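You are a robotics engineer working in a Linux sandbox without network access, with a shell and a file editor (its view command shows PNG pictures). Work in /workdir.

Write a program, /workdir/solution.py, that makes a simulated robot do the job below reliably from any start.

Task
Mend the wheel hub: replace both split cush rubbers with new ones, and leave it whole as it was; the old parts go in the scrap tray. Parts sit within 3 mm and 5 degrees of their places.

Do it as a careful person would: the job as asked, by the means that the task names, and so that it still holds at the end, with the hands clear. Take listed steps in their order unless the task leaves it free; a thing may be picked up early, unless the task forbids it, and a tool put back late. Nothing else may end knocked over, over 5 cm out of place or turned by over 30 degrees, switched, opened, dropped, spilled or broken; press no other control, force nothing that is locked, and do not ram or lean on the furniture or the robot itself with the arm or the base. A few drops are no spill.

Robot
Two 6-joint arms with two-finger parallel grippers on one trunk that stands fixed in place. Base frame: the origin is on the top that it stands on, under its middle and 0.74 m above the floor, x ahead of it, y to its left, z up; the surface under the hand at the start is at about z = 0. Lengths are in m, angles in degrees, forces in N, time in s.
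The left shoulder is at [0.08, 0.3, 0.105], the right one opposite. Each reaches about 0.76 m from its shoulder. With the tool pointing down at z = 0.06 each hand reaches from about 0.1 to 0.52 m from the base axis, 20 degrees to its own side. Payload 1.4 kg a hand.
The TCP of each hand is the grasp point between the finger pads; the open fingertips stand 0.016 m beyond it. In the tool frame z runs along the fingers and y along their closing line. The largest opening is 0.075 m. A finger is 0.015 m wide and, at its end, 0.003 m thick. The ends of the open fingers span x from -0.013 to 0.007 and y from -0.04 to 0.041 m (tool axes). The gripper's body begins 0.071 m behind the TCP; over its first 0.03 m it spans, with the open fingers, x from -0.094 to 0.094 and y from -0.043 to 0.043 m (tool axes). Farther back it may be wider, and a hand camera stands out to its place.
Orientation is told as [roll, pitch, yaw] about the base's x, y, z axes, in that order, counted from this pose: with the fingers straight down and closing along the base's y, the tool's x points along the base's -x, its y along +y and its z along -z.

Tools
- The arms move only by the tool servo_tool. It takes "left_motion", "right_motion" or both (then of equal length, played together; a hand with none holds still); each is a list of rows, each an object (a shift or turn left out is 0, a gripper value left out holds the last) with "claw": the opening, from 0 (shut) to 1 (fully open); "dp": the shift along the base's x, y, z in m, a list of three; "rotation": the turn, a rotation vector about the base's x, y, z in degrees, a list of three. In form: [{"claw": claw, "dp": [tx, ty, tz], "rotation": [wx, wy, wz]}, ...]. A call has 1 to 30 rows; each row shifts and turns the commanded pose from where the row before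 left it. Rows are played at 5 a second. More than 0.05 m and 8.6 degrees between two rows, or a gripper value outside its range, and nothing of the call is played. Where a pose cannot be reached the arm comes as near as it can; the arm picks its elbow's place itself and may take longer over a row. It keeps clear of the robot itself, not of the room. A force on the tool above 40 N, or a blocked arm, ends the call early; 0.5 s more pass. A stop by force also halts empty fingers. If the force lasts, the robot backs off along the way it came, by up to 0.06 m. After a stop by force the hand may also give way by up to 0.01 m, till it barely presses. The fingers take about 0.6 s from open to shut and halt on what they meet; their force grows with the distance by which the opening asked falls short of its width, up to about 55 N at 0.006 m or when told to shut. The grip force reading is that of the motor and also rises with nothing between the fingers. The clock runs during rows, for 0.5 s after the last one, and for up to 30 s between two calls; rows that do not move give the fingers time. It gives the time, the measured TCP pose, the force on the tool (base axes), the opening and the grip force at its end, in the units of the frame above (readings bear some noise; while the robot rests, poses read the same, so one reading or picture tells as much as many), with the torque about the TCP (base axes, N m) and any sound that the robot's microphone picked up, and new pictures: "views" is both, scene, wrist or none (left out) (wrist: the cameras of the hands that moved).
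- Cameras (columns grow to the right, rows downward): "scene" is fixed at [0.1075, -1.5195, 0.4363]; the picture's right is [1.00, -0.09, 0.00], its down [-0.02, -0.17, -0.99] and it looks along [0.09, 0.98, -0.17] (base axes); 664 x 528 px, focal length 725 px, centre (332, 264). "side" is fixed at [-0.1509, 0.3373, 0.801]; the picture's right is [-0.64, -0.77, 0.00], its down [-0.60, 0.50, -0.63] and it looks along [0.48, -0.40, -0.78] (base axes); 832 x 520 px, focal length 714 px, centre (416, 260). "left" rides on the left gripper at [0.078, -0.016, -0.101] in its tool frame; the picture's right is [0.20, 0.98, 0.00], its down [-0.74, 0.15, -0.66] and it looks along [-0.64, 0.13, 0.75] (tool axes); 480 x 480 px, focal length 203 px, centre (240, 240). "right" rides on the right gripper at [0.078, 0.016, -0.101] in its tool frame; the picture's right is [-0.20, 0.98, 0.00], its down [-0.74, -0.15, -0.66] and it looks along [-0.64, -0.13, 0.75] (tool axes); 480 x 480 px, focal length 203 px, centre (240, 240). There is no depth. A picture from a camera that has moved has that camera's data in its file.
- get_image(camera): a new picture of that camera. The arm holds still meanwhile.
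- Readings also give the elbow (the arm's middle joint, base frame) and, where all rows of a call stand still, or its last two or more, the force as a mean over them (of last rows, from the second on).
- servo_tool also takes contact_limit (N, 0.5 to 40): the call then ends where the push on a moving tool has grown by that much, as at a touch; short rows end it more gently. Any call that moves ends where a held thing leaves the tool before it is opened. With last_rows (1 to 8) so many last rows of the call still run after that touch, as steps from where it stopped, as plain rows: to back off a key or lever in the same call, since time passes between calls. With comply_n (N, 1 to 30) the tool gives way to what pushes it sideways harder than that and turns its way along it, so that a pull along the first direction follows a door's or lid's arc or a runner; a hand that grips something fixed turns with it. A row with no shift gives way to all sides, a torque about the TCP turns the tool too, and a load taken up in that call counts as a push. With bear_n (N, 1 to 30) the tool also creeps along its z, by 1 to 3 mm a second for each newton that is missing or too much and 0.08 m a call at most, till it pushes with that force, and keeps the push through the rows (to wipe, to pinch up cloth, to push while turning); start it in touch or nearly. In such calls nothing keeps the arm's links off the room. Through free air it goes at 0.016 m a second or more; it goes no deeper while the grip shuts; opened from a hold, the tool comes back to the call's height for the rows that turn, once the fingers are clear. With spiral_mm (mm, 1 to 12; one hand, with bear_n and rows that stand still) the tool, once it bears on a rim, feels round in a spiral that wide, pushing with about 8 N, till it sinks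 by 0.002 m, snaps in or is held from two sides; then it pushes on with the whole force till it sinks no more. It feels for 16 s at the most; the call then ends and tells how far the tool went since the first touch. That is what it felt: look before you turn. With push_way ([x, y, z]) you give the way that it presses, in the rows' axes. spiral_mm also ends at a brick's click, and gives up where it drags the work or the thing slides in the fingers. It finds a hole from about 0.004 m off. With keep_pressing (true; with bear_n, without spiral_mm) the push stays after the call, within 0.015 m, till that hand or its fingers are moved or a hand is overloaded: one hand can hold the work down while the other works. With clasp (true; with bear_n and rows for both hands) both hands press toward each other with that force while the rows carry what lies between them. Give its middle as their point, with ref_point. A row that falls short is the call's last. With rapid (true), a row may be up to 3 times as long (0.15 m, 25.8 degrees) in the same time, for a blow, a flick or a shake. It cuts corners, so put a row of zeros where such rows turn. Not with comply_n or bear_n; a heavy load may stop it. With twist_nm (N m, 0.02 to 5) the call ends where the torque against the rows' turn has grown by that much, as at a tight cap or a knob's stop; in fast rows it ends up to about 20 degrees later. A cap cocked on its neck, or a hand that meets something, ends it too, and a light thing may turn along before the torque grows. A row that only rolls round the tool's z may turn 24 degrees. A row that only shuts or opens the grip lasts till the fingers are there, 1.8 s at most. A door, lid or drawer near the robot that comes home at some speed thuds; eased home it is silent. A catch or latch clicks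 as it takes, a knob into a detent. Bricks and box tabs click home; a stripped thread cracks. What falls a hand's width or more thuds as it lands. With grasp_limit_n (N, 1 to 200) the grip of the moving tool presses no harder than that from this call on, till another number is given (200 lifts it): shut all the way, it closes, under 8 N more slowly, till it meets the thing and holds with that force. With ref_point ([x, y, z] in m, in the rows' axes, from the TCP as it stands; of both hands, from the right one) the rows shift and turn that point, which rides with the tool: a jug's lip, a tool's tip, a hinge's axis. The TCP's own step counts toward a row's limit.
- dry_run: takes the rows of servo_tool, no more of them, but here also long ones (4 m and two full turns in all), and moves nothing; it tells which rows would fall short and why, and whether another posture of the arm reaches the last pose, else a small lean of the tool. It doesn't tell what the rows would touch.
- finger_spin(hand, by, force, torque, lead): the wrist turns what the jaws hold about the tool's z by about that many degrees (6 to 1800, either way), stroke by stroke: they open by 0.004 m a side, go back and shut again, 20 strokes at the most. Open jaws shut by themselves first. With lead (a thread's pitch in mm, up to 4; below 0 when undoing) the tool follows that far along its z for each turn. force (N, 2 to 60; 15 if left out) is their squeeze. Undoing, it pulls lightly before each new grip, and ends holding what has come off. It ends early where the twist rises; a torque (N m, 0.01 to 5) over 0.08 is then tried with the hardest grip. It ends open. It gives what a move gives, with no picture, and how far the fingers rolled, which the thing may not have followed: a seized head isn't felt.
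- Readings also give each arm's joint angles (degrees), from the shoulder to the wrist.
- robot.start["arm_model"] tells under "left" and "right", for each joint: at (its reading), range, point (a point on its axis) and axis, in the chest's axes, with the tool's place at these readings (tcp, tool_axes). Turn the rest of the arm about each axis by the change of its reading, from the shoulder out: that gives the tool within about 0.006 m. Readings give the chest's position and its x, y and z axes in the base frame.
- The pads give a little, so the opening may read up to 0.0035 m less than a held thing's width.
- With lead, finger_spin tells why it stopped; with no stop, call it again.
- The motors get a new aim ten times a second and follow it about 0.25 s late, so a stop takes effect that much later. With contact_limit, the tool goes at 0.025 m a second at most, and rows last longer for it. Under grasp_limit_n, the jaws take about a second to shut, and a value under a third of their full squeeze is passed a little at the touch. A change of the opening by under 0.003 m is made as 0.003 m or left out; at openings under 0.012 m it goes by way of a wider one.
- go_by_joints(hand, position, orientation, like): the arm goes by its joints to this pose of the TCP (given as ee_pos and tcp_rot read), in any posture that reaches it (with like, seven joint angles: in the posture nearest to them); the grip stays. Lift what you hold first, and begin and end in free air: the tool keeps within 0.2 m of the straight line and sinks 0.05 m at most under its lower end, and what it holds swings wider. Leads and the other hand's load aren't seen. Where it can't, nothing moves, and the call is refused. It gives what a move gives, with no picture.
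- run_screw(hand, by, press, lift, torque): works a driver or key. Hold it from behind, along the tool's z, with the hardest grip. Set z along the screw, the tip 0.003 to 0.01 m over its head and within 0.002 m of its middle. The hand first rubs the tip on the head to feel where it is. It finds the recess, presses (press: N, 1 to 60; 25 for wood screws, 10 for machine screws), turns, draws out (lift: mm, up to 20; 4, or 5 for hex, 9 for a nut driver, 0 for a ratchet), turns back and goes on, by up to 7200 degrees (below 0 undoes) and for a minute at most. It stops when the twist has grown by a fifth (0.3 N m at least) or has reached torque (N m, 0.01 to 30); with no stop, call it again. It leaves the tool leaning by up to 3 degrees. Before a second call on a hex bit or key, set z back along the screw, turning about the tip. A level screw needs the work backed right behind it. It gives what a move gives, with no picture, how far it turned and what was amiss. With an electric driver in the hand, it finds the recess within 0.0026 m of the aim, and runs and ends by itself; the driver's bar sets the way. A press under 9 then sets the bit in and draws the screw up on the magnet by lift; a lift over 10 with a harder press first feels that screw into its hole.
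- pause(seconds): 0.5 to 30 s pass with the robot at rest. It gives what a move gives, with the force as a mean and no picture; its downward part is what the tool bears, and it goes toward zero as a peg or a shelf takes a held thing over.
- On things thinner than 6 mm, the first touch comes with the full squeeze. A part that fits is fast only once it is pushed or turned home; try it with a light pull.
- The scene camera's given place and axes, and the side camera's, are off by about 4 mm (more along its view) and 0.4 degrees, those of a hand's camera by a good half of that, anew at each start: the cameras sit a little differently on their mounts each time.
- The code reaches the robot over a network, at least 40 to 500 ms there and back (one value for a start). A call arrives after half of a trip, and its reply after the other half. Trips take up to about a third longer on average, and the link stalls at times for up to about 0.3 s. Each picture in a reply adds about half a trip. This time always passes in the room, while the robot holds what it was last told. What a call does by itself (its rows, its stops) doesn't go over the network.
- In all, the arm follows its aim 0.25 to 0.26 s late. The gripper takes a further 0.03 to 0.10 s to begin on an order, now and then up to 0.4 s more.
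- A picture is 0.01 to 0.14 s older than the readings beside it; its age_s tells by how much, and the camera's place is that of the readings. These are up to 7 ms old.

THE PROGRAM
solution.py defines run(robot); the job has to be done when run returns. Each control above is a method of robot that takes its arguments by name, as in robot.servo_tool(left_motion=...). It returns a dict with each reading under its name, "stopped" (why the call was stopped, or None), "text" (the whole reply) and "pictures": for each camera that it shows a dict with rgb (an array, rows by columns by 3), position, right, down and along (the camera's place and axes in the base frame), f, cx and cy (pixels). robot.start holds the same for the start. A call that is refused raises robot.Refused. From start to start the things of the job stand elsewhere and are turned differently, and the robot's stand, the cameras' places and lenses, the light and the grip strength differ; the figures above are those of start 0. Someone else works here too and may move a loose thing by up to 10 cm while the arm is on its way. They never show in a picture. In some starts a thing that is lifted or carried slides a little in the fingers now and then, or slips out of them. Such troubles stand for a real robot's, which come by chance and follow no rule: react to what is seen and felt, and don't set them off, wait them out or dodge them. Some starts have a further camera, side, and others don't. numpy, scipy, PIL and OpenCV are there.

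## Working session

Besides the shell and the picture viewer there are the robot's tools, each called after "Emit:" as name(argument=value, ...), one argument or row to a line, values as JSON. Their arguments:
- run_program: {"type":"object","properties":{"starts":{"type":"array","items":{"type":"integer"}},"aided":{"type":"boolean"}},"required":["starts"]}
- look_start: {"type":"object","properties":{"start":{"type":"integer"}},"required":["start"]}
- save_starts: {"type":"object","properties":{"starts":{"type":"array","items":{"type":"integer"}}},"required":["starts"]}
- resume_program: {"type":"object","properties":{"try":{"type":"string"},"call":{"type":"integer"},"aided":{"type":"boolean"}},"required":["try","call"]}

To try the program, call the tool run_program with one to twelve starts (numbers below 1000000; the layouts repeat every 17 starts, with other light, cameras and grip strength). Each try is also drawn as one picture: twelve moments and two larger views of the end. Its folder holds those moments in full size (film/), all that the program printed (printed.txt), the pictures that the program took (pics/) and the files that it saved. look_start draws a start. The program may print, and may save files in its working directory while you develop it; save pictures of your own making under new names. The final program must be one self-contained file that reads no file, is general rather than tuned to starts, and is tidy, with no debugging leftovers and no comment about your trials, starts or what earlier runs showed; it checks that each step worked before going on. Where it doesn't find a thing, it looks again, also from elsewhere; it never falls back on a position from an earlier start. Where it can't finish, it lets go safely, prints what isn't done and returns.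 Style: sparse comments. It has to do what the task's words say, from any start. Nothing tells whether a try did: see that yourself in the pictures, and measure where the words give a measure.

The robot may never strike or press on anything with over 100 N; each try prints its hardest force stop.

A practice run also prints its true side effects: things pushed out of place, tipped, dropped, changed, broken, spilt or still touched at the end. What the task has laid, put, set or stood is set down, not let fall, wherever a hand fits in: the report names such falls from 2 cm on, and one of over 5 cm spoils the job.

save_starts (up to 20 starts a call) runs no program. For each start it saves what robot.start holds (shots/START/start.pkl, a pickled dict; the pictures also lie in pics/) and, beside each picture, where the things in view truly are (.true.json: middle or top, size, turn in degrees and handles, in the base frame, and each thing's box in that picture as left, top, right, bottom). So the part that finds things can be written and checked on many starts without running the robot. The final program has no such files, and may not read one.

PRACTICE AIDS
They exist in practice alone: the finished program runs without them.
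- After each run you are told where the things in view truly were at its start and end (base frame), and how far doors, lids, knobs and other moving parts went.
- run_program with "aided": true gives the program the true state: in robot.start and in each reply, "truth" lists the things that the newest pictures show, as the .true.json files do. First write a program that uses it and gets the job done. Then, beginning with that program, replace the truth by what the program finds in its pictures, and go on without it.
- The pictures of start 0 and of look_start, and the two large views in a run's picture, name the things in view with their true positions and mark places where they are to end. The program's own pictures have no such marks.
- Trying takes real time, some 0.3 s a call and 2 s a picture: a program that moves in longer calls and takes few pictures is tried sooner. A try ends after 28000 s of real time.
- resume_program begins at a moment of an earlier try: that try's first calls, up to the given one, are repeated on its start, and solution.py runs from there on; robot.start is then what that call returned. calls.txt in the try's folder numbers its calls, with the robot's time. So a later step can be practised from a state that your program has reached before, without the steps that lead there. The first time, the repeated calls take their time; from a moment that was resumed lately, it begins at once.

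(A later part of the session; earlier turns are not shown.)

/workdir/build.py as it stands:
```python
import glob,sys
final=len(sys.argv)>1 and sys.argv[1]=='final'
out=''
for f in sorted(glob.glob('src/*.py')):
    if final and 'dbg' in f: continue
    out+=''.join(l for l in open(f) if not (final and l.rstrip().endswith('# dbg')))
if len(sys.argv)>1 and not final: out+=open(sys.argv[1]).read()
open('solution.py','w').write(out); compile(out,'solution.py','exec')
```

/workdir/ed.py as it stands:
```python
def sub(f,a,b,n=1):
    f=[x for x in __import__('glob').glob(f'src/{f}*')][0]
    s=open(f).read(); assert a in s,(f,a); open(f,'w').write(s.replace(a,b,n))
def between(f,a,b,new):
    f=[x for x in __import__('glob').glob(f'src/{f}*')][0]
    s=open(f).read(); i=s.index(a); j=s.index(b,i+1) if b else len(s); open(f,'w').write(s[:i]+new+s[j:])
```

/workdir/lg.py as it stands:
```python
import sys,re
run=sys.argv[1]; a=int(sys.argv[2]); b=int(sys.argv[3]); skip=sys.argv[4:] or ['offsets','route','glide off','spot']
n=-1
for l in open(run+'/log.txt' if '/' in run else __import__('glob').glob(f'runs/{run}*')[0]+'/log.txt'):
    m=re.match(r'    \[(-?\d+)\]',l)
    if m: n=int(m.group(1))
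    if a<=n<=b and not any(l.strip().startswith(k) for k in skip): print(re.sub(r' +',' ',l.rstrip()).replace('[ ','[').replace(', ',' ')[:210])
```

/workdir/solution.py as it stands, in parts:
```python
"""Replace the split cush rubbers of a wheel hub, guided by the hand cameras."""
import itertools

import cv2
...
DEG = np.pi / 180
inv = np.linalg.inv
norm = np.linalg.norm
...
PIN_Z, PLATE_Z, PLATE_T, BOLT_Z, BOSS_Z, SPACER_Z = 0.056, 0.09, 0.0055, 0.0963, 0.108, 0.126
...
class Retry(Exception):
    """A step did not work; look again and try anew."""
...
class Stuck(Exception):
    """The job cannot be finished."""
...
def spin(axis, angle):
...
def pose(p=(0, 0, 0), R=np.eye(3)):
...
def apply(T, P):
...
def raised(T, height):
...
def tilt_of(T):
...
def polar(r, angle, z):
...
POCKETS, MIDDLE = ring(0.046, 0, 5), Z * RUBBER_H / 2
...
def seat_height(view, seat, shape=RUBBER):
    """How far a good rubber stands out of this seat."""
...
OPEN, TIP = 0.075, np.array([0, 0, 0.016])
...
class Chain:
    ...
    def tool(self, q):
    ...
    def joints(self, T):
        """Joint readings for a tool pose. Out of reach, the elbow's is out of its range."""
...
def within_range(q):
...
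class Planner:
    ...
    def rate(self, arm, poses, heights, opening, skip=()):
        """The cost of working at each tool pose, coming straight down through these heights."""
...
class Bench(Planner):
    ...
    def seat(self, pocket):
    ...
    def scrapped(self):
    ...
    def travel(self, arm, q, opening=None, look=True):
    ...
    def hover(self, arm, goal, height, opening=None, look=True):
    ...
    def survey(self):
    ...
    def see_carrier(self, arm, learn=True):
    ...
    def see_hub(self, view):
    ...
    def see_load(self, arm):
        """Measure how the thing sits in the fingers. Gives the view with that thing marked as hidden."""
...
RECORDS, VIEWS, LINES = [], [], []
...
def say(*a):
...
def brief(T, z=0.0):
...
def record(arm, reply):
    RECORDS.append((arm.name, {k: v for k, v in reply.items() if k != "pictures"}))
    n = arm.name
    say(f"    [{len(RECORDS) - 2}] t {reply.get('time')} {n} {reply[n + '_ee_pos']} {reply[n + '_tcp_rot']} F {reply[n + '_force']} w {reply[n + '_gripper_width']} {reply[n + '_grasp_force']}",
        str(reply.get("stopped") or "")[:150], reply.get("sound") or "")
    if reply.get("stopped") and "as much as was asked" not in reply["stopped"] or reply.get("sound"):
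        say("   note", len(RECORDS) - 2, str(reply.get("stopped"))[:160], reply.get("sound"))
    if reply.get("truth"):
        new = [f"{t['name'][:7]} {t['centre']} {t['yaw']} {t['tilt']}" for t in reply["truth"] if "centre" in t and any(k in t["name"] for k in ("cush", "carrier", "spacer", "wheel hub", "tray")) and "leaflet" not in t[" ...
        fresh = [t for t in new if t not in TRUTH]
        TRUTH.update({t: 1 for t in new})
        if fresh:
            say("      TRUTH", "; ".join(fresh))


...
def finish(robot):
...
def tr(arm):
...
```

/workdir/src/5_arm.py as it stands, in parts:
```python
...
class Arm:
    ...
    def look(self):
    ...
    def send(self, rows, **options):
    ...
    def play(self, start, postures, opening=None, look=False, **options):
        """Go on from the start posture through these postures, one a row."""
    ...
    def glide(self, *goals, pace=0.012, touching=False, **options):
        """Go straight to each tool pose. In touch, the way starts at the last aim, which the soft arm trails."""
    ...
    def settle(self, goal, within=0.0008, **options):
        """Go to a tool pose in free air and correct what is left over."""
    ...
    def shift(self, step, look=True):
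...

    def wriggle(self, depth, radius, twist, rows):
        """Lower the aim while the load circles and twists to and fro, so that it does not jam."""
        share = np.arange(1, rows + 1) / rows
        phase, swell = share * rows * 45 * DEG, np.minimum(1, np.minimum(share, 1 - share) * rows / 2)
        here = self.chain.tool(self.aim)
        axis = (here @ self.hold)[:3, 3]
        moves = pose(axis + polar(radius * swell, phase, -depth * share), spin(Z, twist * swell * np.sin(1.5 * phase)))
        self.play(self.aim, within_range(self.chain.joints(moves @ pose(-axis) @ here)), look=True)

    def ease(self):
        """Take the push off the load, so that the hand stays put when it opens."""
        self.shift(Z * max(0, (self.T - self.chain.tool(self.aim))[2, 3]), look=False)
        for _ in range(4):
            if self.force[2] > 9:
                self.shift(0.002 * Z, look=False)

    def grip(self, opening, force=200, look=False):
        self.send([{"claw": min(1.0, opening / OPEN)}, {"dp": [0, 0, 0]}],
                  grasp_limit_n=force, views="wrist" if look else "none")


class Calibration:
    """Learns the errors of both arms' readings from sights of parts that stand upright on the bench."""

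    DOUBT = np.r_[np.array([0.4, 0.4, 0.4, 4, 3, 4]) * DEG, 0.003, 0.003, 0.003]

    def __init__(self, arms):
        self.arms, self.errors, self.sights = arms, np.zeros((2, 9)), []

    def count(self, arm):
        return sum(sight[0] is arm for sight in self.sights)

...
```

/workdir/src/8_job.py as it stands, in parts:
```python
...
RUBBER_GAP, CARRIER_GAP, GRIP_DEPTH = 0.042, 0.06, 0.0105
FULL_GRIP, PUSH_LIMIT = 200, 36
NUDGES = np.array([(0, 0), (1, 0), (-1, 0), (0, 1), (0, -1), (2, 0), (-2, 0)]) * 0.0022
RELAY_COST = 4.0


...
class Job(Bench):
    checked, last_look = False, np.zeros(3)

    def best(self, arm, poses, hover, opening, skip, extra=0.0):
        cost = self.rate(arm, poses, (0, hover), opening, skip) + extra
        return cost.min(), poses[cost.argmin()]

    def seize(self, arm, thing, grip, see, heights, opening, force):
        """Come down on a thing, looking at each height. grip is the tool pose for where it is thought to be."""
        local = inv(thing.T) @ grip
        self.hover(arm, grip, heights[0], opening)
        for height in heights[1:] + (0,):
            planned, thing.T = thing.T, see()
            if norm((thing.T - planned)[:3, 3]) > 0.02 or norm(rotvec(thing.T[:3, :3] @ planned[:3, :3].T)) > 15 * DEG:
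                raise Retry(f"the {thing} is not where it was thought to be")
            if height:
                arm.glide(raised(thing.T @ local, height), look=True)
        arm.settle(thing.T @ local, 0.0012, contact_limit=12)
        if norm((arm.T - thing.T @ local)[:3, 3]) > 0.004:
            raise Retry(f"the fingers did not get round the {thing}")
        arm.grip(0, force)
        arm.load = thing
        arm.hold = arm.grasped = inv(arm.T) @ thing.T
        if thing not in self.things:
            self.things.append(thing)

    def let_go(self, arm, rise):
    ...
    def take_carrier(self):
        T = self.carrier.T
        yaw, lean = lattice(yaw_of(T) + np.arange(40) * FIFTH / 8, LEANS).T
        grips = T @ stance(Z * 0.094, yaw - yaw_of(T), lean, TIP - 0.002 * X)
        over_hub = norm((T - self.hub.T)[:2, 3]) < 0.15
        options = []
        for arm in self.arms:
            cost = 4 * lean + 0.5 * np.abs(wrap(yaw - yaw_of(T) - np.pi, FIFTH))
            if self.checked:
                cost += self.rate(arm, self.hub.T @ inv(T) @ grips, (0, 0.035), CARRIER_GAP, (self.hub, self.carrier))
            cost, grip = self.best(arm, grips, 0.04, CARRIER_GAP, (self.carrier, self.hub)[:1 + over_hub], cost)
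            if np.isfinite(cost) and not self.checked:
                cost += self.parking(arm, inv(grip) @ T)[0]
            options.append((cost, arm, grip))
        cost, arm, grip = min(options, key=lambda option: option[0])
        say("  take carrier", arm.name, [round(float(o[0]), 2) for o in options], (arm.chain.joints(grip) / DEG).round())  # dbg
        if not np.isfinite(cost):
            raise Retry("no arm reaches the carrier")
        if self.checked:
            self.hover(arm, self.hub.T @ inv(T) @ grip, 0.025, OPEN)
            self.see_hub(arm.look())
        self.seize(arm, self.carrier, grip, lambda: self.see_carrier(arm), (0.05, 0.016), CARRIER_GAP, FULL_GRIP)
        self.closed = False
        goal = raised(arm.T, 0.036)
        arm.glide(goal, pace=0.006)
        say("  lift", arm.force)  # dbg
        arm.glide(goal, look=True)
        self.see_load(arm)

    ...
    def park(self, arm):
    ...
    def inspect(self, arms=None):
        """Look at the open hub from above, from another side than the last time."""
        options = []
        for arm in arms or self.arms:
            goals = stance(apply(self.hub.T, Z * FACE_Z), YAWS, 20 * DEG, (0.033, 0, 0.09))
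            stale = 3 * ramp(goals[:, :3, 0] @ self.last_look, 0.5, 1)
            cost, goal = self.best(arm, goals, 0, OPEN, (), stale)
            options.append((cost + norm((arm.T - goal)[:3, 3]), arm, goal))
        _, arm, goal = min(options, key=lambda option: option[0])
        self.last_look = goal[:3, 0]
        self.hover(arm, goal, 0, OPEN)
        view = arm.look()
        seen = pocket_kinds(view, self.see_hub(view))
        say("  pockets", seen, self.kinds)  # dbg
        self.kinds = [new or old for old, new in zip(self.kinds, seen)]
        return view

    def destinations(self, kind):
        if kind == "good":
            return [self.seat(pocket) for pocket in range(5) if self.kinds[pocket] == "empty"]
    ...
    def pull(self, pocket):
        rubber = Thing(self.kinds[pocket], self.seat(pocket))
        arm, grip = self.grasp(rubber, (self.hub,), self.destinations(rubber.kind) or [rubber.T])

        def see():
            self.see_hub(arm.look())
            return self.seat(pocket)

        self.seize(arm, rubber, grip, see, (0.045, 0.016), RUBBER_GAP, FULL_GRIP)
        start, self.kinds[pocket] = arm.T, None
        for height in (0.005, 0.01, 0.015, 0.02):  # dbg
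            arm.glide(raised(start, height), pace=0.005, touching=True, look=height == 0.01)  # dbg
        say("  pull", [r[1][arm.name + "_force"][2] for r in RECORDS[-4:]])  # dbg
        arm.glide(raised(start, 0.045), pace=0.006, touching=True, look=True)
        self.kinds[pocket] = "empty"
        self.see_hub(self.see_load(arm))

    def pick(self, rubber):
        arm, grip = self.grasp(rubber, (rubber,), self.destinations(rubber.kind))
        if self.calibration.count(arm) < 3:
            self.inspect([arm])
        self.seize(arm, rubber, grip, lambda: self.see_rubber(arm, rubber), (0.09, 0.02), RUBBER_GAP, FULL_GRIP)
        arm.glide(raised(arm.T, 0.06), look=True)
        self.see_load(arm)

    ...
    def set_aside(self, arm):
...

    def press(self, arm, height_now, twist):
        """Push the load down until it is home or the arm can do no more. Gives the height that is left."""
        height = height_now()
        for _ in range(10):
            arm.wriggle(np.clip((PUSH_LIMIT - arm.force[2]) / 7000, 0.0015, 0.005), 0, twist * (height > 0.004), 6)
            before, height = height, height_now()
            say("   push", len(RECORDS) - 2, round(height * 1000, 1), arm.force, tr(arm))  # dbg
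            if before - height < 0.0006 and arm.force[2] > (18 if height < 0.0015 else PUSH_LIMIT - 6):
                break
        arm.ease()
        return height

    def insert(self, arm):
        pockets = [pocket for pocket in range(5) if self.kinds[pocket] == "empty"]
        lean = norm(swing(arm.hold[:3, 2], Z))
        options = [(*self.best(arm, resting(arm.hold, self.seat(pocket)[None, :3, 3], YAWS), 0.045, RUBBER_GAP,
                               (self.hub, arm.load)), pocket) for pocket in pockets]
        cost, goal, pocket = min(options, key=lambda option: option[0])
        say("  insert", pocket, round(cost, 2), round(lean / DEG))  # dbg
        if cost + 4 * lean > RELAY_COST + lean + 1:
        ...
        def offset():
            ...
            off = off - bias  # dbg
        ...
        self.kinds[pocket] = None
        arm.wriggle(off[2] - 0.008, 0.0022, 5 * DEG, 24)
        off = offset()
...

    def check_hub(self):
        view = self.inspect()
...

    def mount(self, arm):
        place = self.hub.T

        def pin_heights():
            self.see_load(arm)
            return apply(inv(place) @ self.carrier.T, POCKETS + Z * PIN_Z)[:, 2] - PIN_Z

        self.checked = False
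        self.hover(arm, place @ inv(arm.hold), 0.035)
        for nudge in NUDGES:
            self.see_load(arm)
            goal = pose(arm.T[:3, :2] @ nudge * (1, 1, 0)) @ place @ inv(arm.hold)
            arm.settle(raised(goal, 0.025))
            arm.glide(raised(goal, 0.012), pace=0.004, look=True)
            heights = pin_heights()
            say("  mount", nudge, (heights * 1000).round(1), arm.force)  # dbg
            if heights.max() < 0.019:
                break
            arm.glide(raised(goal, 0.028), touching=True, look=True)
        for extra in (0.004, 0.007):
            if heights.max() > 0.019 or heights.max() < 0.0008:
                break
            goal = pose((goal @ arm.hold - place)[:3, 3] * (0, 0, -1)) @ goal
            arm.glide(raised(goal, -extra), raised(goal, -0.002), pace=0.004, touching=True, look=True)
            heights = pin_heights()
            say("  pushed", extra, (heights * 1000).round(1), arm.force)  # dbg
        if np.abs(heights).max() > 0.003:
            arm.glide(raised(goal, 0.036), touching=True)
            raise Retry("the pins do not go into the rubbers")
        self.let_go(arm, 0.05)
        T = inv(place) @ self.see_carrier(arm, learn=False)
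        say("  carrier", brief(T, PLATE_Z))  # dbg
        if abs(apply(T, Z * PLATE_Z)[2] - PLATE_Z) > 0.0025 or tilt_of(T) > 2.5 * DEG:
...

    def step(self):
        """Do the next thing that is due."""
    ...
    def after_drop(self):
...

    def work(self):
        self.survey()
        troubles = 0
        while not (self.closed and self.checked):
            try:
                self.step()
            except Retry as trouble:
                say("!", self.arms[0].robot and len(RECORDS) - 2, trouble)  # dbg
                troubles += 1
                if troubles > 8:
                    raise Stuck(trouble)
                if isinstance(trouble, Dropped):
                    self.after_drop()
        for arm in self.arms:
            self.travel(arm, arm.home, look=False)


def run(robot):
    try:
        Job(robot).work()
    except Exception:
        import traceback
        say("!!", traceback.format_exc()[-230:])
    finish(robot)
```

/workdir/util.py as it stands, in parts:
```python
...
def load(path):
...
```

```bash
cd /workdir && python3 mont.py 3 0.55 runs/014_start6/o111_right.jpg runs/014_start6/o135_right.jpg runs/014_start6/o141_right.jpg; python3 lg.py 014_start6 130 141 | grep -v TRUTH | cut -c1-150
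```

```text
 [130] t 279.1 right [0.3057 -0.0591 0.1347] [0.0 -30.3 41.7] F [-2.0 -1.9 -7.7] w 0.0462 52.9
 [131] t 280.9 right [0.3059 -0.0578 0.1315] [0.0 -31.3 41.7] F [-3.2 -4.6 12.7] w 0.0462 52.6
 carrier [311.1 -50.9 110.2] rot [-1.9 1.9 -0.5] 0.75
 hold [51. 0.2 95.1] rot [56.9 -136.8 -16.6] world [308.1 -53.9 20.3] rot [-1.9 1.9 -0.5]
 mount [0. -0.0022] [19.4 19. 21.4 23.2 22. ] [-3.2 -4.6 12.7]
 [132] t 282.7 right [0.3061 -0.0588 0.1395] [-0.1 -30.3 41.4] F [-2.1 -2.7 -8.1] w 0.0462 52.9
 carrier [311.1 -51.7 118.2] rot [-2.6 2.4 -0.9] 0.77
 hold [50.6 0.4 95.2] rot [57. -137. -16.7] world [307.3 -55.9 28.4] rot [-2.6 2.4 -0.9]
 [133] t 284.4 right [0.302 -0.0612 0.1352] [-0.1 -33.8 42.0] F [1.9 0.9 -1.7] w 0.0462 52.7
 [134] t 286.2 right [0.3028 -0.0608 0.1306] [0.1 -35.3 42.4] F [-4.9 -5.5 15.7] w 0.0462 53.0
 carrier [308. -53.1 110.1] rot [-1.9 1.4 0. ] 0.76
 hold [56.1 0.4 91.4] rot [55.8 -133.6 -18.4] world [305.8 -56. 20.2] rot [-1.9 1.4 0. ]
 mount [0.0044 0. ] [19.8 19.1 21. 22.8 22. ] [-4.9 -5.5 15.7]
 [135] t 287.8 right [0.3008 -0.0624 0.1356] [0.1 -33.8 42.5] F [-2.3 -2.1 -7.3] w 0.0462 53.0
 carrier [305.8 -55.2 114.7] rot [-2.9 2.4 0.1] 0.76
 hold [56.3 0. 91.5] rot [55.8 -133.6 -18.6] world [302. -59.8 24.9] rot [-2.9 2.4 0.1]
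 [136] t 289.5 right [0.3071 -0.0555 0.1351] [1.3 -37.7 41.9] F [2.0 1.6 -1.1] w 0.0462 53.0
 [137] t 291.3 right [0.3085 -0.0522 0.1301] [1.1 -39.3 42.0] F [-4.9 -3.4 12.0] w 0.0462 52.5
 carrier [311.9 -46.4 107.3] rot [-1.8 1.7 0.2] 0.64
 carrier [311.4 -46.6 107.3] rot [-2. 2.1 0.2] 0.65
 hold [66.9 0.2 86.4] rot [54.1 -129.4 -20.4] world [308.1 -49.7 17.4] rot [-2. 2.1 0.2]
 mount [-0.0044 0. ] [16.3 16. 18.6 20.5 19.1] [-4.9 -3.4 12. ]
 [138] t 293.2 right [0.3069 -0.0549 0.1372] [0.9 -37.9 42.2] F [-1.5 -0.6 -8.1] w 0.0462 52.7
 [139] t 294.6 right [0.3047 -0.0556 0.1428] [0.8 -37.2 42.4] F [-1.6 -1.3 -7.8] w 0.0462 52.0
! 139 the pins do not go into the rubbers
 park [154. 92. -56.] rot [-0. -0. 31.] 0.65
 [140] t 298.8 right [0.1598 0.0786 0.0992] [1.2 -41.4 72.8] F [0.5 2.2 -6.8] w 0.0462 53.0
 carrier [159.4 86.4 76.2] rot [-0.6 0.4 31. ] 0.61
 carrier [159.4 86.4 76.2] rot [-0.6 0.4 31. ] 0.61
! 140 the carrier is not seen in the fingers
 park [154. 92. -56.] rot [-0. -0. 31.] 0.65
 [141] t 300.7 right [0.1545 0.0848 0.1013] [0.9 -42.1 73.1] F [-1.1 -5.9 -9.1] w 0.0462 53.1
 carrier [154.3 92.4 78.4] rot [-0.2 -0.1 31.2] 0.6
 carrier [154.3 92.4 78.4] rot [-0.2 -0.1 31.2] 0.6
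! 141 the carrier is not seen in the fingers
 park [154. 92. -56.] rot [-0. -0. 31.] 0.65
```

View /workdir/v/m.png

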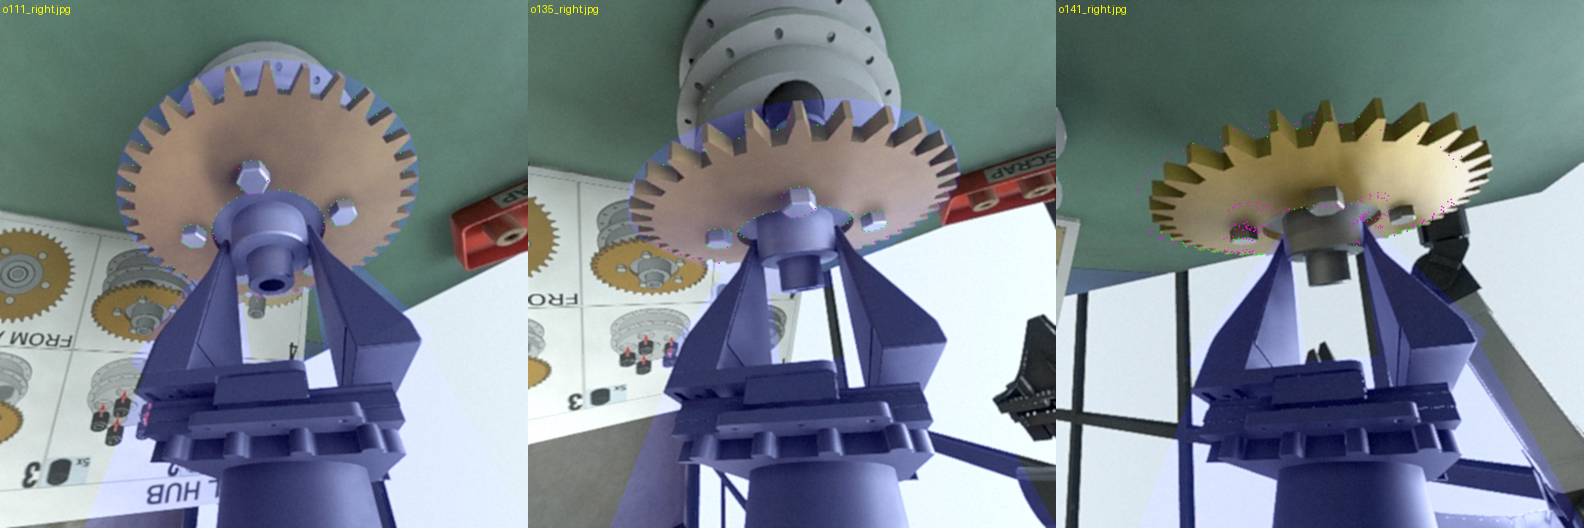

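```bash
cd /workdir && cat > /tmp/e2.py <<'EOF'
from ed import *
between('5', '    def wriggle(', '    def ease(', '''    def wriggle(self, rise, twist, rows, radius=0.0):
        """Shift the aim upright while the load twists to and fro and circles, so that it does not jam."""
        count = np.arange(1, rows + 1)
        swell = np.minimum(1, np.minimum(count, rows - count) / 2)
        here = self.chain.tool(self.aim)
        axis = (here @ self.hold)[:3, 3]
        moves = pose(axis + polar(radius * swell, count * 60 * DEG, rise * count / rows), spin(Z, twist * np.sin(count * 45 * DEG)))
        self.play(self.aim, within_range(self.chain.joints(moves @ pose(-axis) @ here)), look=True)

''')
between('8', '        start, self.kinds[pocket] = arm.T, None', '    def pick(', '''        start, self.kinds[pocket] = arm.T, None
        for _ in range(8):
            arm.wriggle(0.007 * (arm.force[2] > -10), TWIST, 24)
            say("   pull", round((arm.T - start)[2, 3] * 1000, 1), arm.force)  # dbg
            if (arm.T - start)[2, 3] > 0.016:
                break
        else:
            raise Retry(f"the {rubber} does not come out")
        arm.glide(raised(start, 0.045), pace=0.006, look=True)
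        self.kinds[pocket] = "empty"
        self.see_hub(self.see_load(arm))

''')
between('8', '    def press(', '    def insert(', '''    def press(self, arm, height_now, twist, firm, most):
        """Push the load down until it is home or the push is at its most. Gives the height that is left."""
        height = height_now()
        for _ in range(12):
            arm.wriggle(-np.clip((most - arm.force[2]) / 5000, 0.0015, 0.005), twist * (height > 0.003), 8)
            before, height = height, height_now()
            say("   push", len(RECORDS) - 2, round(height * 1000, 1), arm.force, tr(arm))  # dbg
            if height < -0.003 or before - height < 0.0006 and arm.force[2] > (firm if height < 0.002 else most - 4):
                break
        return height

''')
between('8', '        arm.wriggle(off[2] - 0.008', '    def check_hub(', '''        arm.wriggle(0.008 - off[2], TWIST, 24, radius=0.0022)
        off = offset()
        say("   entry", len(RECORDS) - 2, (np.r_[arm.T[:3, :2].T @ (off * (1, 1, 0)), off[2]] * 1000).round(1), tr(arm), arm.force)  # dbg
        if off[2] > 0.013 or self.press(arm, lambda: offset()[2], TWIST, 17, 33) > 0.006:
            arm.wriggle(0.02 - (arm.chain.tool(arm.aim) - arm.T)[2, 3] - offset()[2], TWIST, 24)
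            arm.glide(raised(arm.T, 0.025))
            self.kinds[pocket] = "empty"
            raise Retry("the rubber does not go into its pocket")
        arm.ease()
        self.things.remove(arm.load)
        self.kinds[pocket] = "good"
        self.let_go(arm, 0.03)
        view = arm.look()
        self.see_hub(view)
        say("  seat error", round(1000 * seat_height(view, self.seat(pocket)), 1))  # dbg

''')
between('8', '    def mount(', '    def step(', '''    def mount(self, arm):
        place = self.hub.T

        def height_now():
            self.see_load(arm)
            heights = apply(inv(place) @ self.carrier.T, POCKETS + Z * PIN_Z)[:, 2] - PIN_Z
            return heights.mean() if np.ptp(heights) < 0.003 else heights.max()

        self.checked = False
        self.hover(arm, place @ inv(arm.hold), 0.035)
        for radius in (0, 0.002, 0.004):
            self.see_load(arm)
            arm.settle(raised(place @ inv(arm.hold), 0.025))
            arm.wriggle(-0.013, 0, 16 if radius else 4, radius)
            height = height_now()
            say("  mount", radius, round(height * 1000, 1), arm.force)  # dbg
            if height < 0.0185:
                height = self.press(arm, height_now, 0, 3, 18)
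                break
            arm.shift(0.016 * Z)
        if abs(height) > 0.003:
            arm.glide(raised(place @ inv(arm.hold), 0.036), pace=0.005, touching=True)
            raise Retry("the pins do not go home in the rubbers")
        arm.ease()
        self.let_go(arm, 0.05)
        T = inv(place) @ self.see_carrier(arm, learn=False)
        say("  carrier", brief(T, PLATE_Z))  # dbg
        if abs(apply(T, Z * PLATE_Z)[2] - PLATE_Z) > 0.0028 or tilt_of(T) > 2.5 * DEG:
            raise Retry("the carrier does not sit home")
        self.checked = self.closed = True

''')
sub('8', '''FULL_GRIP, PUSH_LIMIT = 200, 36
NUDGES = np.array([(0, 0), (1, 0), (-1, 0), (0, 1), (0, -1), (2, 0), (-2, 0)]) * 0.0022
RELAY_COST = 4.0
''', '''TWIST, RELAY_COST = 10 * DEG, 4.0
''')
s=open('src/8_job.py').read()
s=s.replace(', FULL_GRIP)',')').replace('def seize(self, arm, thing, grip, see, heights, opening, force):','def seize(self, arm, thing, grip, see, heights, opening):').replace('arm.grip(0, force)','arm.grip(0)')
open('src/8_job.py','w').write(s)
between('5', '    def grip(', '\n\nclass Calibration', '''    def grip(self, opening):
        self.send([{"claw": min(1.0, opening / OPEN)}, {"dp": [0, 0, 0]}], grasp_limit_n=200)
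''')
sub('8', '''    checked, last_look = False, np.zeros(3)

    def best(self, arm, poses, hover, opening, skip, extra=0.0):
        cost = self.rate(arm, poses, (0, hover), opening, skip) + extra
        return cost.min(), poses[cost.argmin()]
''', '''    checked = begun = False
    setbacks, last_look, random = 0, np.zeros(3), np.random.default_rng(0)

    def best(self, arm, poses, hover, opening, skip, extra=0.0):
        """The cheapest of these tool poses and its cost. After repeated setbacks, others get their chance."""
        cost = self.rate(arm, poses, (0, hover), opening, skip) + extra
        choice = (cost + self.random.uniform(0, 0.8 * max(0, self.setbacks - 1), len(cost))).argmin()
        return cost[choice], poses[choice]
''')
sub('8', '''        self.kinds = [new or old for old, new in zip(self.kinds, seen)]
''', '''        self.kinds = [new or old for old, new in zip(self.kinds, seen)]
        if not self.begun and None not in self.kinds and (self.kinds.count("split"), self.kinds.count("good")) != (2, 3):
            self.kinds = [None] * 5
            raise Retry("the pockets do not show two split and three good rubbers")
''')
sub('8', '        start, self.kinds[pocket] = arm.T, None\n', '        start, self.kinds[pocket], self.begun = arm.T, None, True\n')
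between('8', '    def work(', None, '''    def work(self):
        self.survey()
        for _ in range(70):
            try:
                self.step()
                self.setbacks = 0
            except Retry as trouble:
                say("!", len(RECORDS) - 2, trouble)  # dbg
                self.setbacks += 1
                if self.setbacks > 6:
                    raise Stuck(trouble)
                if isinstance(trouble, Dropped):
                    self.after_drop()
            if self.closed and self.checked:
                return
        raise Stuck("the job makes no headway")

    def withdraw(self):
        """Put down whatever is held and take both hands clear."""
        for arm in self.arms:
            with contextlib.suppress(Retry):
                if arm.load:
                    self.park(arm) if arm.load is self.carrier else self.set_aside(arm)
            with contextlib.suppress(Retry):
                if arm.load:
                    arm.glide(raised(arm.T, -arm.T[2, 3]), contact_limit=8)
                    self.let_go(arm, 0.06)
            arm.load = None
            with contextlib.suppress(Retry):
                self.travel(arm, arm.home, look=False)

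    def undone(self):
        split = 2 - len(self.scrapped()) if self.tray else 2
        open_pockets = 5 - self.kinds.count("good") if self.begun else 2
        return ([f"{split} split rubber(s) not in the scrap tray"] * (split > 0)
                + [f"{open_pockets} pocket(s) without a good rubber"] * (open_pockets > 0)
                + ["the carrier is not back on the hub"] * (not self.closed))


def run(robot):
    job = Job(robot)
    try:
        job.work()
    except Exception as reason:
        import traceback  # dbg
        say("  trace", traceback.format_exc()[-600:])  # dbg
        print(f"Not finished ({reason}):", "; ".join(job.undone()))
    job.withdraw()
    finish(robot)  # dbg
''')
sub('1', 'import itertools\n', 'import contextlib\nimport itertools\n')
sub('9', '''    if reply.get("truth"):
''', '''    if reply.get("truth") and arm.load is not None and arm.grasped is not None:
        want = {"good": "cush rubber", "split": "split cush rubber", "carrier": "sprocket carrier"}[arm.load.kind]
        G = arm.T @ arm.grasped
        p = apply(G, Z * 0.082 if arm.load.kind == "carrier" else MIDDLE)
        near = sorted((norm(np.array(t["centre"]) - p), i) for i, t in enumerate(reply["truth"]) if t["name"] == want and "centre" in t)
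        if near:
            t = reply["truth"][near[0][1]]
            d = (np.array(t["centre"]) - p) * 1000
            if abs(d[2]) > 4 or abs(t["tilt"] - tilt_of(G) / DEG) > 4:
                say("   SLIDE", len(RECORDS) - 2, want, (arm.T[:3, :3].T @ d).round(1), "tilt", t["tilt"], round(tilt_of(G) / DEG), "w", arm.width)
    if reply.get("truth"):
''')
EOF
python3 /tmp/e2.py && sed -i 's/        self.note(robot.start)\n        self.aim/XX/' src/5_arm.py && python3 build.py && grep -n "FULL_GRIP\|NUDGES\|PUSH_LIMIT" solution.py
```

```text
(no output)
```

Emit:
run_program(
  starts=[12,13,14,15,16,17,19,21],
  aided=true,
)

```text
start 12: the program ran to its end; ended at 293 s after 109 calls; force stops 0; side effects: none; picture: runs/019_start12/film.png
truly, at the start (base frame, m): cush rubber middle [0.095, 0.123, 0.014], turned 89.0 degrees; cush rubber middle [0.196, 0.077, 0.014], turned -127.0 degrees; sprocket carrier middle [0.31, -0.05, 0.082], turned -90.0 degrees; axle spacer middle [0.31, -0.05, 0.112], turned -90.0 degrees; split cush rubber middle [0.273, -0.077, 0.062], turned -90.0 degrees; scrap tray top [0.311, 0.22, 0.004], turned -176.0 degrees; scrap tray middle [0.311, 0.22, 0.015], turned -176.0 degrees; cork friction plate middle [0.415, -0.45, 0.016], turned -12.0 degrees; cork friction plate middle [0.255, -0.45, 0.016], turned -64.0 degrees; ribbed board middle [0.415, -0.53, 0.007], turned -90.0 degrees; wheel hub leaflet middle [0.547, 0.077, 0.133], turned -93.0 degrees; wheel hub middle [0.31, -0.05, 0.033], turned -90.0 degrees; ribbed board middle [0.255, -0.53, 0.007], turned -90.0 degrees; cork friction plate middle [0.415, -0.61, 0.016], turned -38.0 degrees
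truly, at the end (base frame, m): cush rubber middle [0.356, -0.05, 0.062], turned -90.0 degrees; cush rubber middle [0.325, -0.006, 0.062], turned -23.0 degrees; cush rubber middle [0.273, -0.023, 0.062], turned -90.0 degrees; cush rubber middle [0.273, -0.076, 0.062], turned -157.0 degrees; cush rubber middle [0.324, -0.094, 0.062], turned -90.0 degrees; sprocket carrier middle [0.31, -0.05, 0.082], turned -90.0 degrees; axle spacer middle [0.31, -0.05, 0.112], turned -90.0 degrees; split cush rubber middle [0.278, 0.218, 0.018], turned -71.0 degrees; split cush rubber middle [0.339, 0.223, 0.018], turned -50.0 degrees; scrap tray top [0.311, 0.22, 0.004], turned -176.0 degrees; cork friction plate middle [0.255, -0.45, 0.016], turned -64.0 degrees; scrap tray middle [0.311, 0.22, 0.015], turned -176.0 degrees; ribbed board middle [0.255, -0.53, 0.007], turned -90.0 degrees; cork friction plate middle [0.255, -0.61, 0.016], turned -90.0 degrees; cork friction plate middle [0.415, -0.45, 0.016], turned -12.0 degrees; ribbed board middle [0.415, -0.53, 0.007], turned -90.0 degrees

start 13: the program ran to its end; ended at 316 s after 112 calls; force stops 0; side effects: none; picture: runs/019_start13/film.png
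truly, at the start (base frame, m): cush rubber middle [0.235, 0.083, 0.014], turned -109.0 degrees; cush rubber middle [0.273, -0.023, 0.062], turned -90.0 degrees; cush rubber middle [0.183, -0.127, 0.014], turned 44.0 degrees; cush rubber middle [0.324, -0.094, 0.062], turned -90.0 degrees; sprocket carrier middle [0.31, -0.05, 0.082], turned -90.0 degrees; axle spacer middle [0.31, -0.05, 0.112], turned -90.0 degrees; split cush rubber middle [0.273, -0.077, 0.062], turned -90.0 degrees; scrap tray top [0.36, 0.17, 0.004], turned -90.0 degrees; scrap tray middle [0.36, 0.17, 0.015], turned -90.0 degrees; cork friction plate middle [0.415, -0.45, 0.016], turned -12.0 degrees; wheel hub leaflet middle [0.541, -0.115, 0.133], turned -94.0 degrees; cork friction plate middle [0.255, -0.45, 0.016], turned -64.0 degrees; ribbed board middle [0.415, -0.53, 0.007], turned -90.0 degrees; wheel hub middle [0.31, -0.05, 0.033], turned -90.0 degrees; ribbed board middle [0.255, -0.53, 0.007], turned -90.0 degrees; cork friction plate middle [0.415, -0.61, 0.016], turned -38.0 degrees
truly, at the end (base frame, m): cush rubber middle [0.356, -0.05, 0.062], turned -90.0 degrees; cush rubber middle [0.325, -0.006, 0.062], turned -119.0 degrees; cush rubber middle [0.273, -0.023, 0.062], turned -90.0 degrees; cush rubber middle [0.272, -0.077, 0.062], turned -47.0 degrees; cush rubber middle [0.324, -0.094, 0.062], turned -90.0 degrees; sprocket carrier middle [0.31, -0.05, 0.082], turned -90.0 degrees; axle spacer middle [0.31, -0.05, 0.112], turned -90.0 degrees; split cush rubber middle [0.362, 0.198, 0.018], turned -88.0 degrees; split cush rubber middle [0.36, 0.127, 0.018], turned -110.0 degrees; scrap tray top [0.36, 0.17, 0.004], turned -90.0 degrees; cork friction plate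 middle [0.255, -0.45, 0.016], turned -64.0 degrees; ribbed board middle [0.255, -0.53, 0.007], turned -90.0 degrees; cork friction plate middle [0.415, -0.45, 0.016], turned -12.0 degrees; cork friction plate middle [0.255, -0.61, 0.016], turned -90.0 degrees; ribbed board middle [0.415, -0.53, 0.007], turned -90.0 degrees; scrap tray middle [0.36, 0.17, 0.015], turned -90.0 degrees

start 14: the program ran to its end; ended at 321 s after 113 calls; force stops 0; side effects: none; picture: runs/019_start14/film.png
truly, at the start (base frame, m): cush rubber middle [0.285, -0.173, 0.014], turned 21.0 degrees; cush rubber middle [-0.027, 0.246, 0.014], turned -148.0 degrees; sprocket carrier middle [0.21, -0.05, 0.082], turned -90.0 degrees; axle spacer middle [0.21, -0.05, 0.112], turned -90.0 degrees; split cush rubber middle [0.173, -0.077, 0.062], turned -90.0 degrees; scrap tray top [0.257, 0.143, 0.004], turned 66.0 degrees; cork friction plate middle [0.315, -0.45, 0.016], turned -12.0 degrees; scrap tray middle [0.257, 0.143, 0.015], turned 66.0 degrees; ribbed board middle [0.315, -0.53, 0.007], turned -90.0 degrees; wheel hub leaflet middle [0.472, 0.021, 0.133], turned -93.0 degrees; cork friction plate middle [0.155, -0.45, 0.016], turned -64.0 degrees; wheel hub middle [0.21, -0.05, 0.033], turned -90.0 degrees; cork friction plate middle [0.315, -0.61, 0.016], turned -38.0 degrees; ribbed board middle [0.155, -0.53, 0.007], turned -90.0 degrees; cork friction plate middle [0.155, -0.61, 0.016], turned -90.0 degrees
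truly, at the end (base frame, m): cush rubber middle [0.256, -0.05, 0.062], turned -90.0 degrees; cush rubber middle [0.173, -0.077, 0.062], turned 90.0 degrees; cush rubber middle [0.173, -0.023, 0.062], turned -90.0 degrees; cush rubber middle [0.224, -0.006, 0.062], turned -119.0 degrees; cush rubber middle [0.224, -0.094, 0.062], turned -90.0 degrees; sprocket carrier middle [0.21, -0.05, 0.082], turned -90.0 degrees; axle spacer middle [0.209, -0.05, 0.112], turned -90.0 degrees; split cush rubber middle [0.269, 0.17, 0.018], turned -81.0 degrees; split cush rubber middle [0.242, 0.105, 0.018], turned -90.0 degrees; scrap tray top [0.257, 0.143, 0.004], turned 66.0 degrees; cork friction plate middle [0.155, -0.45, 0.016], turned -64.0 degrees; cork friction plate middle [0.315, -0.45, 0.016], turned -12.0 degrees; ribbed board middle [0.155, -0.53, 0.007], turned -90.0 degrees; ribbed board middle [0.315, -0.53, 0.007], turned -90.0 degrees; cork friction plate middle [0.155, -0.61, 0.016], turned -90.0 degrees; cork friction plate middle [0.315, -0.61, 0.016], turned -38.0 degrees

start 15: the program ran to its end; ended at 292 s after 106 calls; force stops 0; side effects: none; picture: runs/019_start15/film.png
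truly, at the start (base frame, m): cush rubber middle [0.185, 0.094, 0.014], turned -15.0 degrees; cush rubber middle [0.199, 0.229, 0.014], turned 107.0 degrees; cush rubber middle [0.324, 0.006, 0.062], turned -90.0 degrees; sprocket carrier middle [0.31, 0.05, 0.082], turned -90.0 degrees; axle spacer middle [0.31, 0.05, 0.112], turned -90.0 degrees; split cush rubber middle [0.273, 0.023, 0.062], turned -90.0 degrees; scrap tray top [0.36, 0.27, 0.004], turned -90.0 degrees; scrap tray middle [0.36, 0.27, 0.015], turned -90.0 degrees; cork friction plate middle [0.415, -0.35, 0.016], turned -12.0 degrees; ribbed board middle [0.415, -0.43, 0.007], turned -90.0 degrees; wheel hub leaflet middle [0.535, 0.163, 0.133], turned -91.0 degrees; cork friction plate middle [0.255, -0.35, 0.016], turned -64.0 degrees; ribbed board middle [0.255, -0.43, 0.007], turned -90.0 degrees; cork friction plate middle [0.415, -0.51, 0.016], turned -38.0 degrees; wheel hub middle [0.31, 0.05, 0.033], turned -90.0 degrees; cork friction plate middle [0.255, -0.51, 0.016], turned -90.0 degrees
truly, at the end (base frame, m): cush rubber middle [0.325, 0.094, 0.062], turned 43.0 degrees; cush rubber middle [0.272, 0.023, 0.062], turned 127.0 degrees; cush rubber middle [0.324, 0.006, 0.062], turned -90.0 degrees; sprocket carrier middle [0.31, 0.05, 0.082], turned -90.0 degrees; axle spacer middle [0.31, 0.05, 0.112], turned -90.0 degrees; split cush rubber middle [0.358, 0.245, 0.018], turned -58.0 degrees; scrap tray top [0.36, 0.27, 0.004], turned -90.0 degrees; cork friction plate middle [0.255, -0.35, 0.016], turned -64.0 degrees; ribbed board middle [0.255, -0.43, 0.007], turned -90.0 degrees; cork friction plate middle [0.255, -0.51, 0.016], turned -90.0 degrees; cork friction plate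 middle [0.415, -0.35, 0.016], turned -12.0 degrees; ribbed board middle [0.415, -0.43, 0.007], turned -90.0 degrees; scrap tray middle [0.36, 0.27, 0.015], turned -90.0 degrees; cork friction plate middle [0.415, -0.51, 0.016], turned -38.0 degrees; parts board middle [0.43, -0.7, 0.011], turned -90.0 degrees; wheel hub middle [0.31, 0.05, 0.033], turned -90.0 degrees

start 16: the program ran to its end; ended at 275 s after 112 calls; force stops 0; side effects: none; picture: runs/019_start16/film.png
truly, at the start (base frame, m): cush rubber middle [0.137, -0.061, 0.014], turned 85.0 degrees; cush rubber middle [0.251, 0.302, 0.014], turned -160.0 degrees; sprocket carrier middle [0.31, -0.05, 0.082], turned -90.0 degrees; axle spacer middle [0.31, -0.05, 0.112], turned -90.0 degrees; scrap tray top [0.348, 0.112, 0.004], turned 9.0 degrees; cork friction plate middle [0.415, -0.45, 0.016], turned -12.0 degrees; scrap tray middle [0.348, 0.112, 0.015], turned 9.0 degrees; cork friction plate middle [0.255, -0.45, 0.016], turned -64.0 degrees; ribbed board middle [0.415, -0.53, 0.007], turned -90.0 degrees; wheel hub middle [0.31, -0.05, 0.033], turned -90.0 degrees; ribbed board middle [0.255, -0.53, 0.007], turned -90.0 degrees; wheel hub leaflet middle [0.572, -0.048, 0.133], turned -91.0 degrees; cork friction plate middle [0.415, -0.61, 0.016], turned -38.0 degrees
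truly, at the end (base frame, m): cush rubber middle [0.356, -0.05, 0.062], turned -90.0 degrees; cush rubber middle [0.272, -0.077, 0.062], turned 103.0 degrees; cush rubber middle [0.273, -0.023, 0.062], turned -90.0 degrees; cush rubber middle [0.325, -0.006, 0.062], turned 31.0 degrees; cush rubber middle [0.324, -0.094, 0.062], turned -90.0 degrees; sprocket carrier middle [0.31, -0.05, 0.082], turned -90.0 degrees; axle spacer middle [0.31, -0.05, 0.112], turned -90.0 degrees; split cush rubber middle [0.376, 0.117, 0.018], turned -61.0 degrees; split cush rubber middle [0.309, 0.106, 0.018], turned -30.0 degrees; scrap tray top [0.348, 0.112, 0.004], turned 9.0 degrees; cork friction plate middle [0.255, -0.45, 0.016], turned -64.0 degrees; ribbed board middle [0.255, -0.53, 0.007], turned -90.0 degrees; cork friction plate middle [0.255, -0.61, 0.016], turned -90.0 degrees; cork friction plate middle [0.415, -0.45, 0.016], turned -12.0 degrees; scrap tray middle [0.348, 0.112, 0.015], turned 9.0 degrees; ribbed board middle [0.415, -0.53, 0.007], turned -90.0 degrees

start 17: the program ran to its end; ended at 314 s after 131 calls; force stops 0; side effects: none; picture: runs/019_start17/film.png
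truly, at the start (base frame, m): cush rubber middle [0.188, 0.02, 0.014], turned -129.0 degrees; cush rubber middle [0.141, 0.137, 0.014], turned -176.0 degrees; sprocket carrier middle [0.31, 0.0, 0.082], turned -90.0 degrees; axle spacer middle [0.31, 0.0, 0.112], turned -90.0 degrees; scrap tray top [0.353, 0.178, 0.004], turned -86.0 degrees; cork friction plate middle [0.415, -0.4, 0.016], turned -12.0 degrees; scrap tray middle [0.353, 0.178, 0.015], turned -86.0 degrees; cork friction plate middle [0.255, -0.4, 0.016], turned -64.0 degrees; ribbed board middle [0.415, -0.48, 0.007], turned -90.0 degrees; ribbed board middle [0.255, -0.48, 0.007], turned -90.0 degrees; cork friction plate middle [0.415, -0.56, 0.016], turned -38.0 degrees; wheel hub leaflet middle [0.542, 0.013, 0.133], turned -86.0 degrees; cork friction plate middle [0.255, -0.56, 0.016], turned -90.0 degrees; wheel hub middle [0.31, 0.0, 0.033], turned -90.0 degrees
truly, at the end (base frame, m): cush rubber middle [0.356, 0.0, 0.062], turned -90.0 degrees; cush rubber middle [0.272, -0.027, 0.062], turned -156.0 degrees; cush rubber middle [0.273, 0.027, 0.062], turned -90.0 degrees; cush rubber middle [0.324, 0.043, 0.062], turned -79.0 degrees; cush rubber middle [0.324, -0.044, 0.062], turned -90.0 degrees; sprocket carrier middle [0.31, 0.0, 0.082], turned -90.0 degrees; axle spacer middle [0.396, -0.313, 0.013], turned 111.0 degrees; split cush rubber middle [0.352, 0.208, 0.018], turned -77.0 degrees; split cush rubber middle [0.354, 0.15, 0.018], turned -130.0 degrees; scrap tray top [0.353, 0.178, 0.004], turned -86.0 degrees; cork friction plate middle [0.255, -0.4, 0.016], turned -64.0 degrees; ribbed board middle [0.255, -0.48, 0.007], turned -90.0 degrees; cork friction plate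 middle [0.255, -0.56, 0.016], turned -90.0 degrees; scrap tray middle [0.353, 0.178, 0.015], turned -86.0 degrees; cork friction plate middle [0.415, -0.4, 0.016], turned -12.0 degrees; ribbed board middle [0.415, -0.48, 0.007], turned -90.0 degrees
! 16 the fingers do not hold the carrier
! 58 the good rubber is not in sight

start 19: the program ran to its end; ended at 253 s after 110 calls; force stops 0; side effects: none; picture: runs/019_start19/film.png
truly, at the start (base frame, m): cush rubber middle [0.356, -0.05, 0.062], turned -90.0 degrees; cush rubber middle [0.423, -0.063, 0.014], turned 127.0 degrees; cush rubber middle [0.203, -0.166, 0.014], turned 132.0 degrees; cush rubber middle [0.324, -0.094, 0.062], turned -90.0 degrees; sprocket carrier middle [0.31, -0.05, 0.082], turned -90.0 degrees; axle spacer middle [0.31, -0.05, 0.112], turned -90.0 degrees; split cush rubber middle [0.273, -0.077, 0.062], turned -90.0 degrees; scrap tray top [0.351, 0.139, 0.004], turned -40.0 degrees; cork friction plate middle [0.415, -0.45, 0.016], turned -12.0 degrees; scrap tray middle [0.351, 0.139, 0.015], turned -40.0 degrees; cork friction plate middle [0.255, -0.45, 0.016], turned -64.0 degrees; ribbed board middle [0.415, -0.53, 0.007], turned -90.0 degrees; wheel hub middle [0.31, -0.05, 0.033], turned -90.0 degrees; ribbed board middle [0.255, -0.53, 0.007], turned -90.0 degrees; wheel hub leaflet middle [0.583, -0.027, 0.133], turned -89.0 degrees; cork friction plate middle [0.415, -0.61, 0.016], turned -38.0 degrees
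truly, at the end (base frame, m): cush rubber middle [0.356, -0.05, 0.062], turned -90.0 degrees; cush rubber middle [0.325, -0.006, 0.062], turned 177.0 degrees; cush rubber middle [0.273, -0.023, 0.062], turned -90.0 degrees; cush rubber middle [0.272, -0.077, 0.062], turned 60.0 degrees; cush rubber middle [0.324, -0.094, 0.062], turned -90.0 degrees; sprocket carrier middle [0.31, -0.05, 0.082], turned -90.0 degrees; axle spacer middle [0.31, -0.051, 0.112], turned -90.0 degrees; split cush rubber middle [0.371, 0.122, 0.018], turned -91.0 degrees; split cush rubber middle [0.321, 0.166, 0.018], turned -71.0 degrees; scrap tray top [0.351, 0.139, 0.004], turned -40.0 degrees; cork friction plate middle [0.255, -0.45, 0.016], turned -64.0 degrees; ribbed board middle [0.255, -0.53, 0.007], turned -90.0 degrees; cork friction plate middle [0.415, -0.45, 0.016], turned -12.0 degrees; cork friction plate middle [0.255, -0.61, 0.016], turned -90.0 degrees; scrap tray middle [0.351, 0.139, 0.015], turned -40.0 degrees; ribbed board middle [0.415, -0.53, 0.007], turned -90.0 degrees

start 21: the program ran to its end; ended at 357 s after 135 calls; force stops 0; side effects: none; picture: runs/019_start21/film.png
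truly, at the start (base frame, m): cush rubber middle [0.439, -0.122, 0.014], turned -99.0 degrees; cush rubber middle [0.208, 0.093, 0.014], turned -34.0 degrees; cush rubber middle [0.324, -0.094, 0.062], turned -90.0 degrees; sprocket carrier middle [0.31, -0.05, 0.082], turned -90.0 degrees; axle spacer middle [0.31, -0.05, 0.112], turned -90.0 degrees; split cush rubber middle [0.273, -0.077, 0.062], turned -90.0 degrees; scrap tray top [0.36, 0.17, 0.004], turned -90.0 degrees; scrap tray middle [0.36, 0.17, 0.015], turned -90.0 degrees; cork friction plate middle [0.415, -0.45, 0.016], turned -12.0 degrees; cork friction plate middle [0.255, -0.45, 0.016], turned -64.0 degrees; ribbed board middle [0.415, -0.53, 0.007], turned -90.0 degrees; wheel hub middle [0.31, -0.05, 0.033], turned -90.0 degrees; wheel hub leaflet middle [0.592, -0.071, 0.133], turned -91.0 degrees; ribbed board middle [0.255, -0.53, 0.007], turned -90.0 degrees; cork friction plate middle [0.415, -0.61, 0.016], turned -38.0 degrees; cork friction plate middle [0.255, -0.61, 0.016], turned -90.0 degrees
truly, at the end (base frame, m): cush rubber middle [0.356, -0.05, 0.062], turned -90.0 degrees; cush rubber middle [0.324, -0.007, 0.062], turned -50.0 degrees; cush rubber middle [0.273, -0.023, 0.062], turned -90.0 degrees; cush rubber middle [0.272, -0.077, 0.062], turned -146.0 degrees; cush rubber middle [0.324, -0.094, 0.062], turned -90.0 degrees; sprocket carrier middle [0.31, -0.05, 0.082], turned -90.0 degrees; axle spacer middle [0.309, -0.05, 0.112], turned -85.0 degrees; split cush rubber middle [0.361, 0.199, 0.018], turned -91.0 degrees; split cush rubber middle [0.36, 0.143, 0.018], turned -90.0 degrees; scrap tray top [0.36, 0.17, 0.004], turned -90.0 degrees; cork friction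 plate middle [0.255, -0.45, 0.016], turned -64.0 degrees; ribbed board middle [0.255, -0.53, 0.007], turned -90.0 degrees; scrap tray middle [0.36, 0.17, 0.015], turned -90.0 degrees; cork friction plate middle [0.255, -0.61, 0.016], turned -90.0 degrees; cork friction plate middle [0.415, -0.45, 0.016], turned -12.0 degrees; ribbed board middle [0.415, -0.53, 0.007], turned -90.0 degrees
! 12 the fingers do not hold the carrier
! 27 the fingers do not hold the carrier
```

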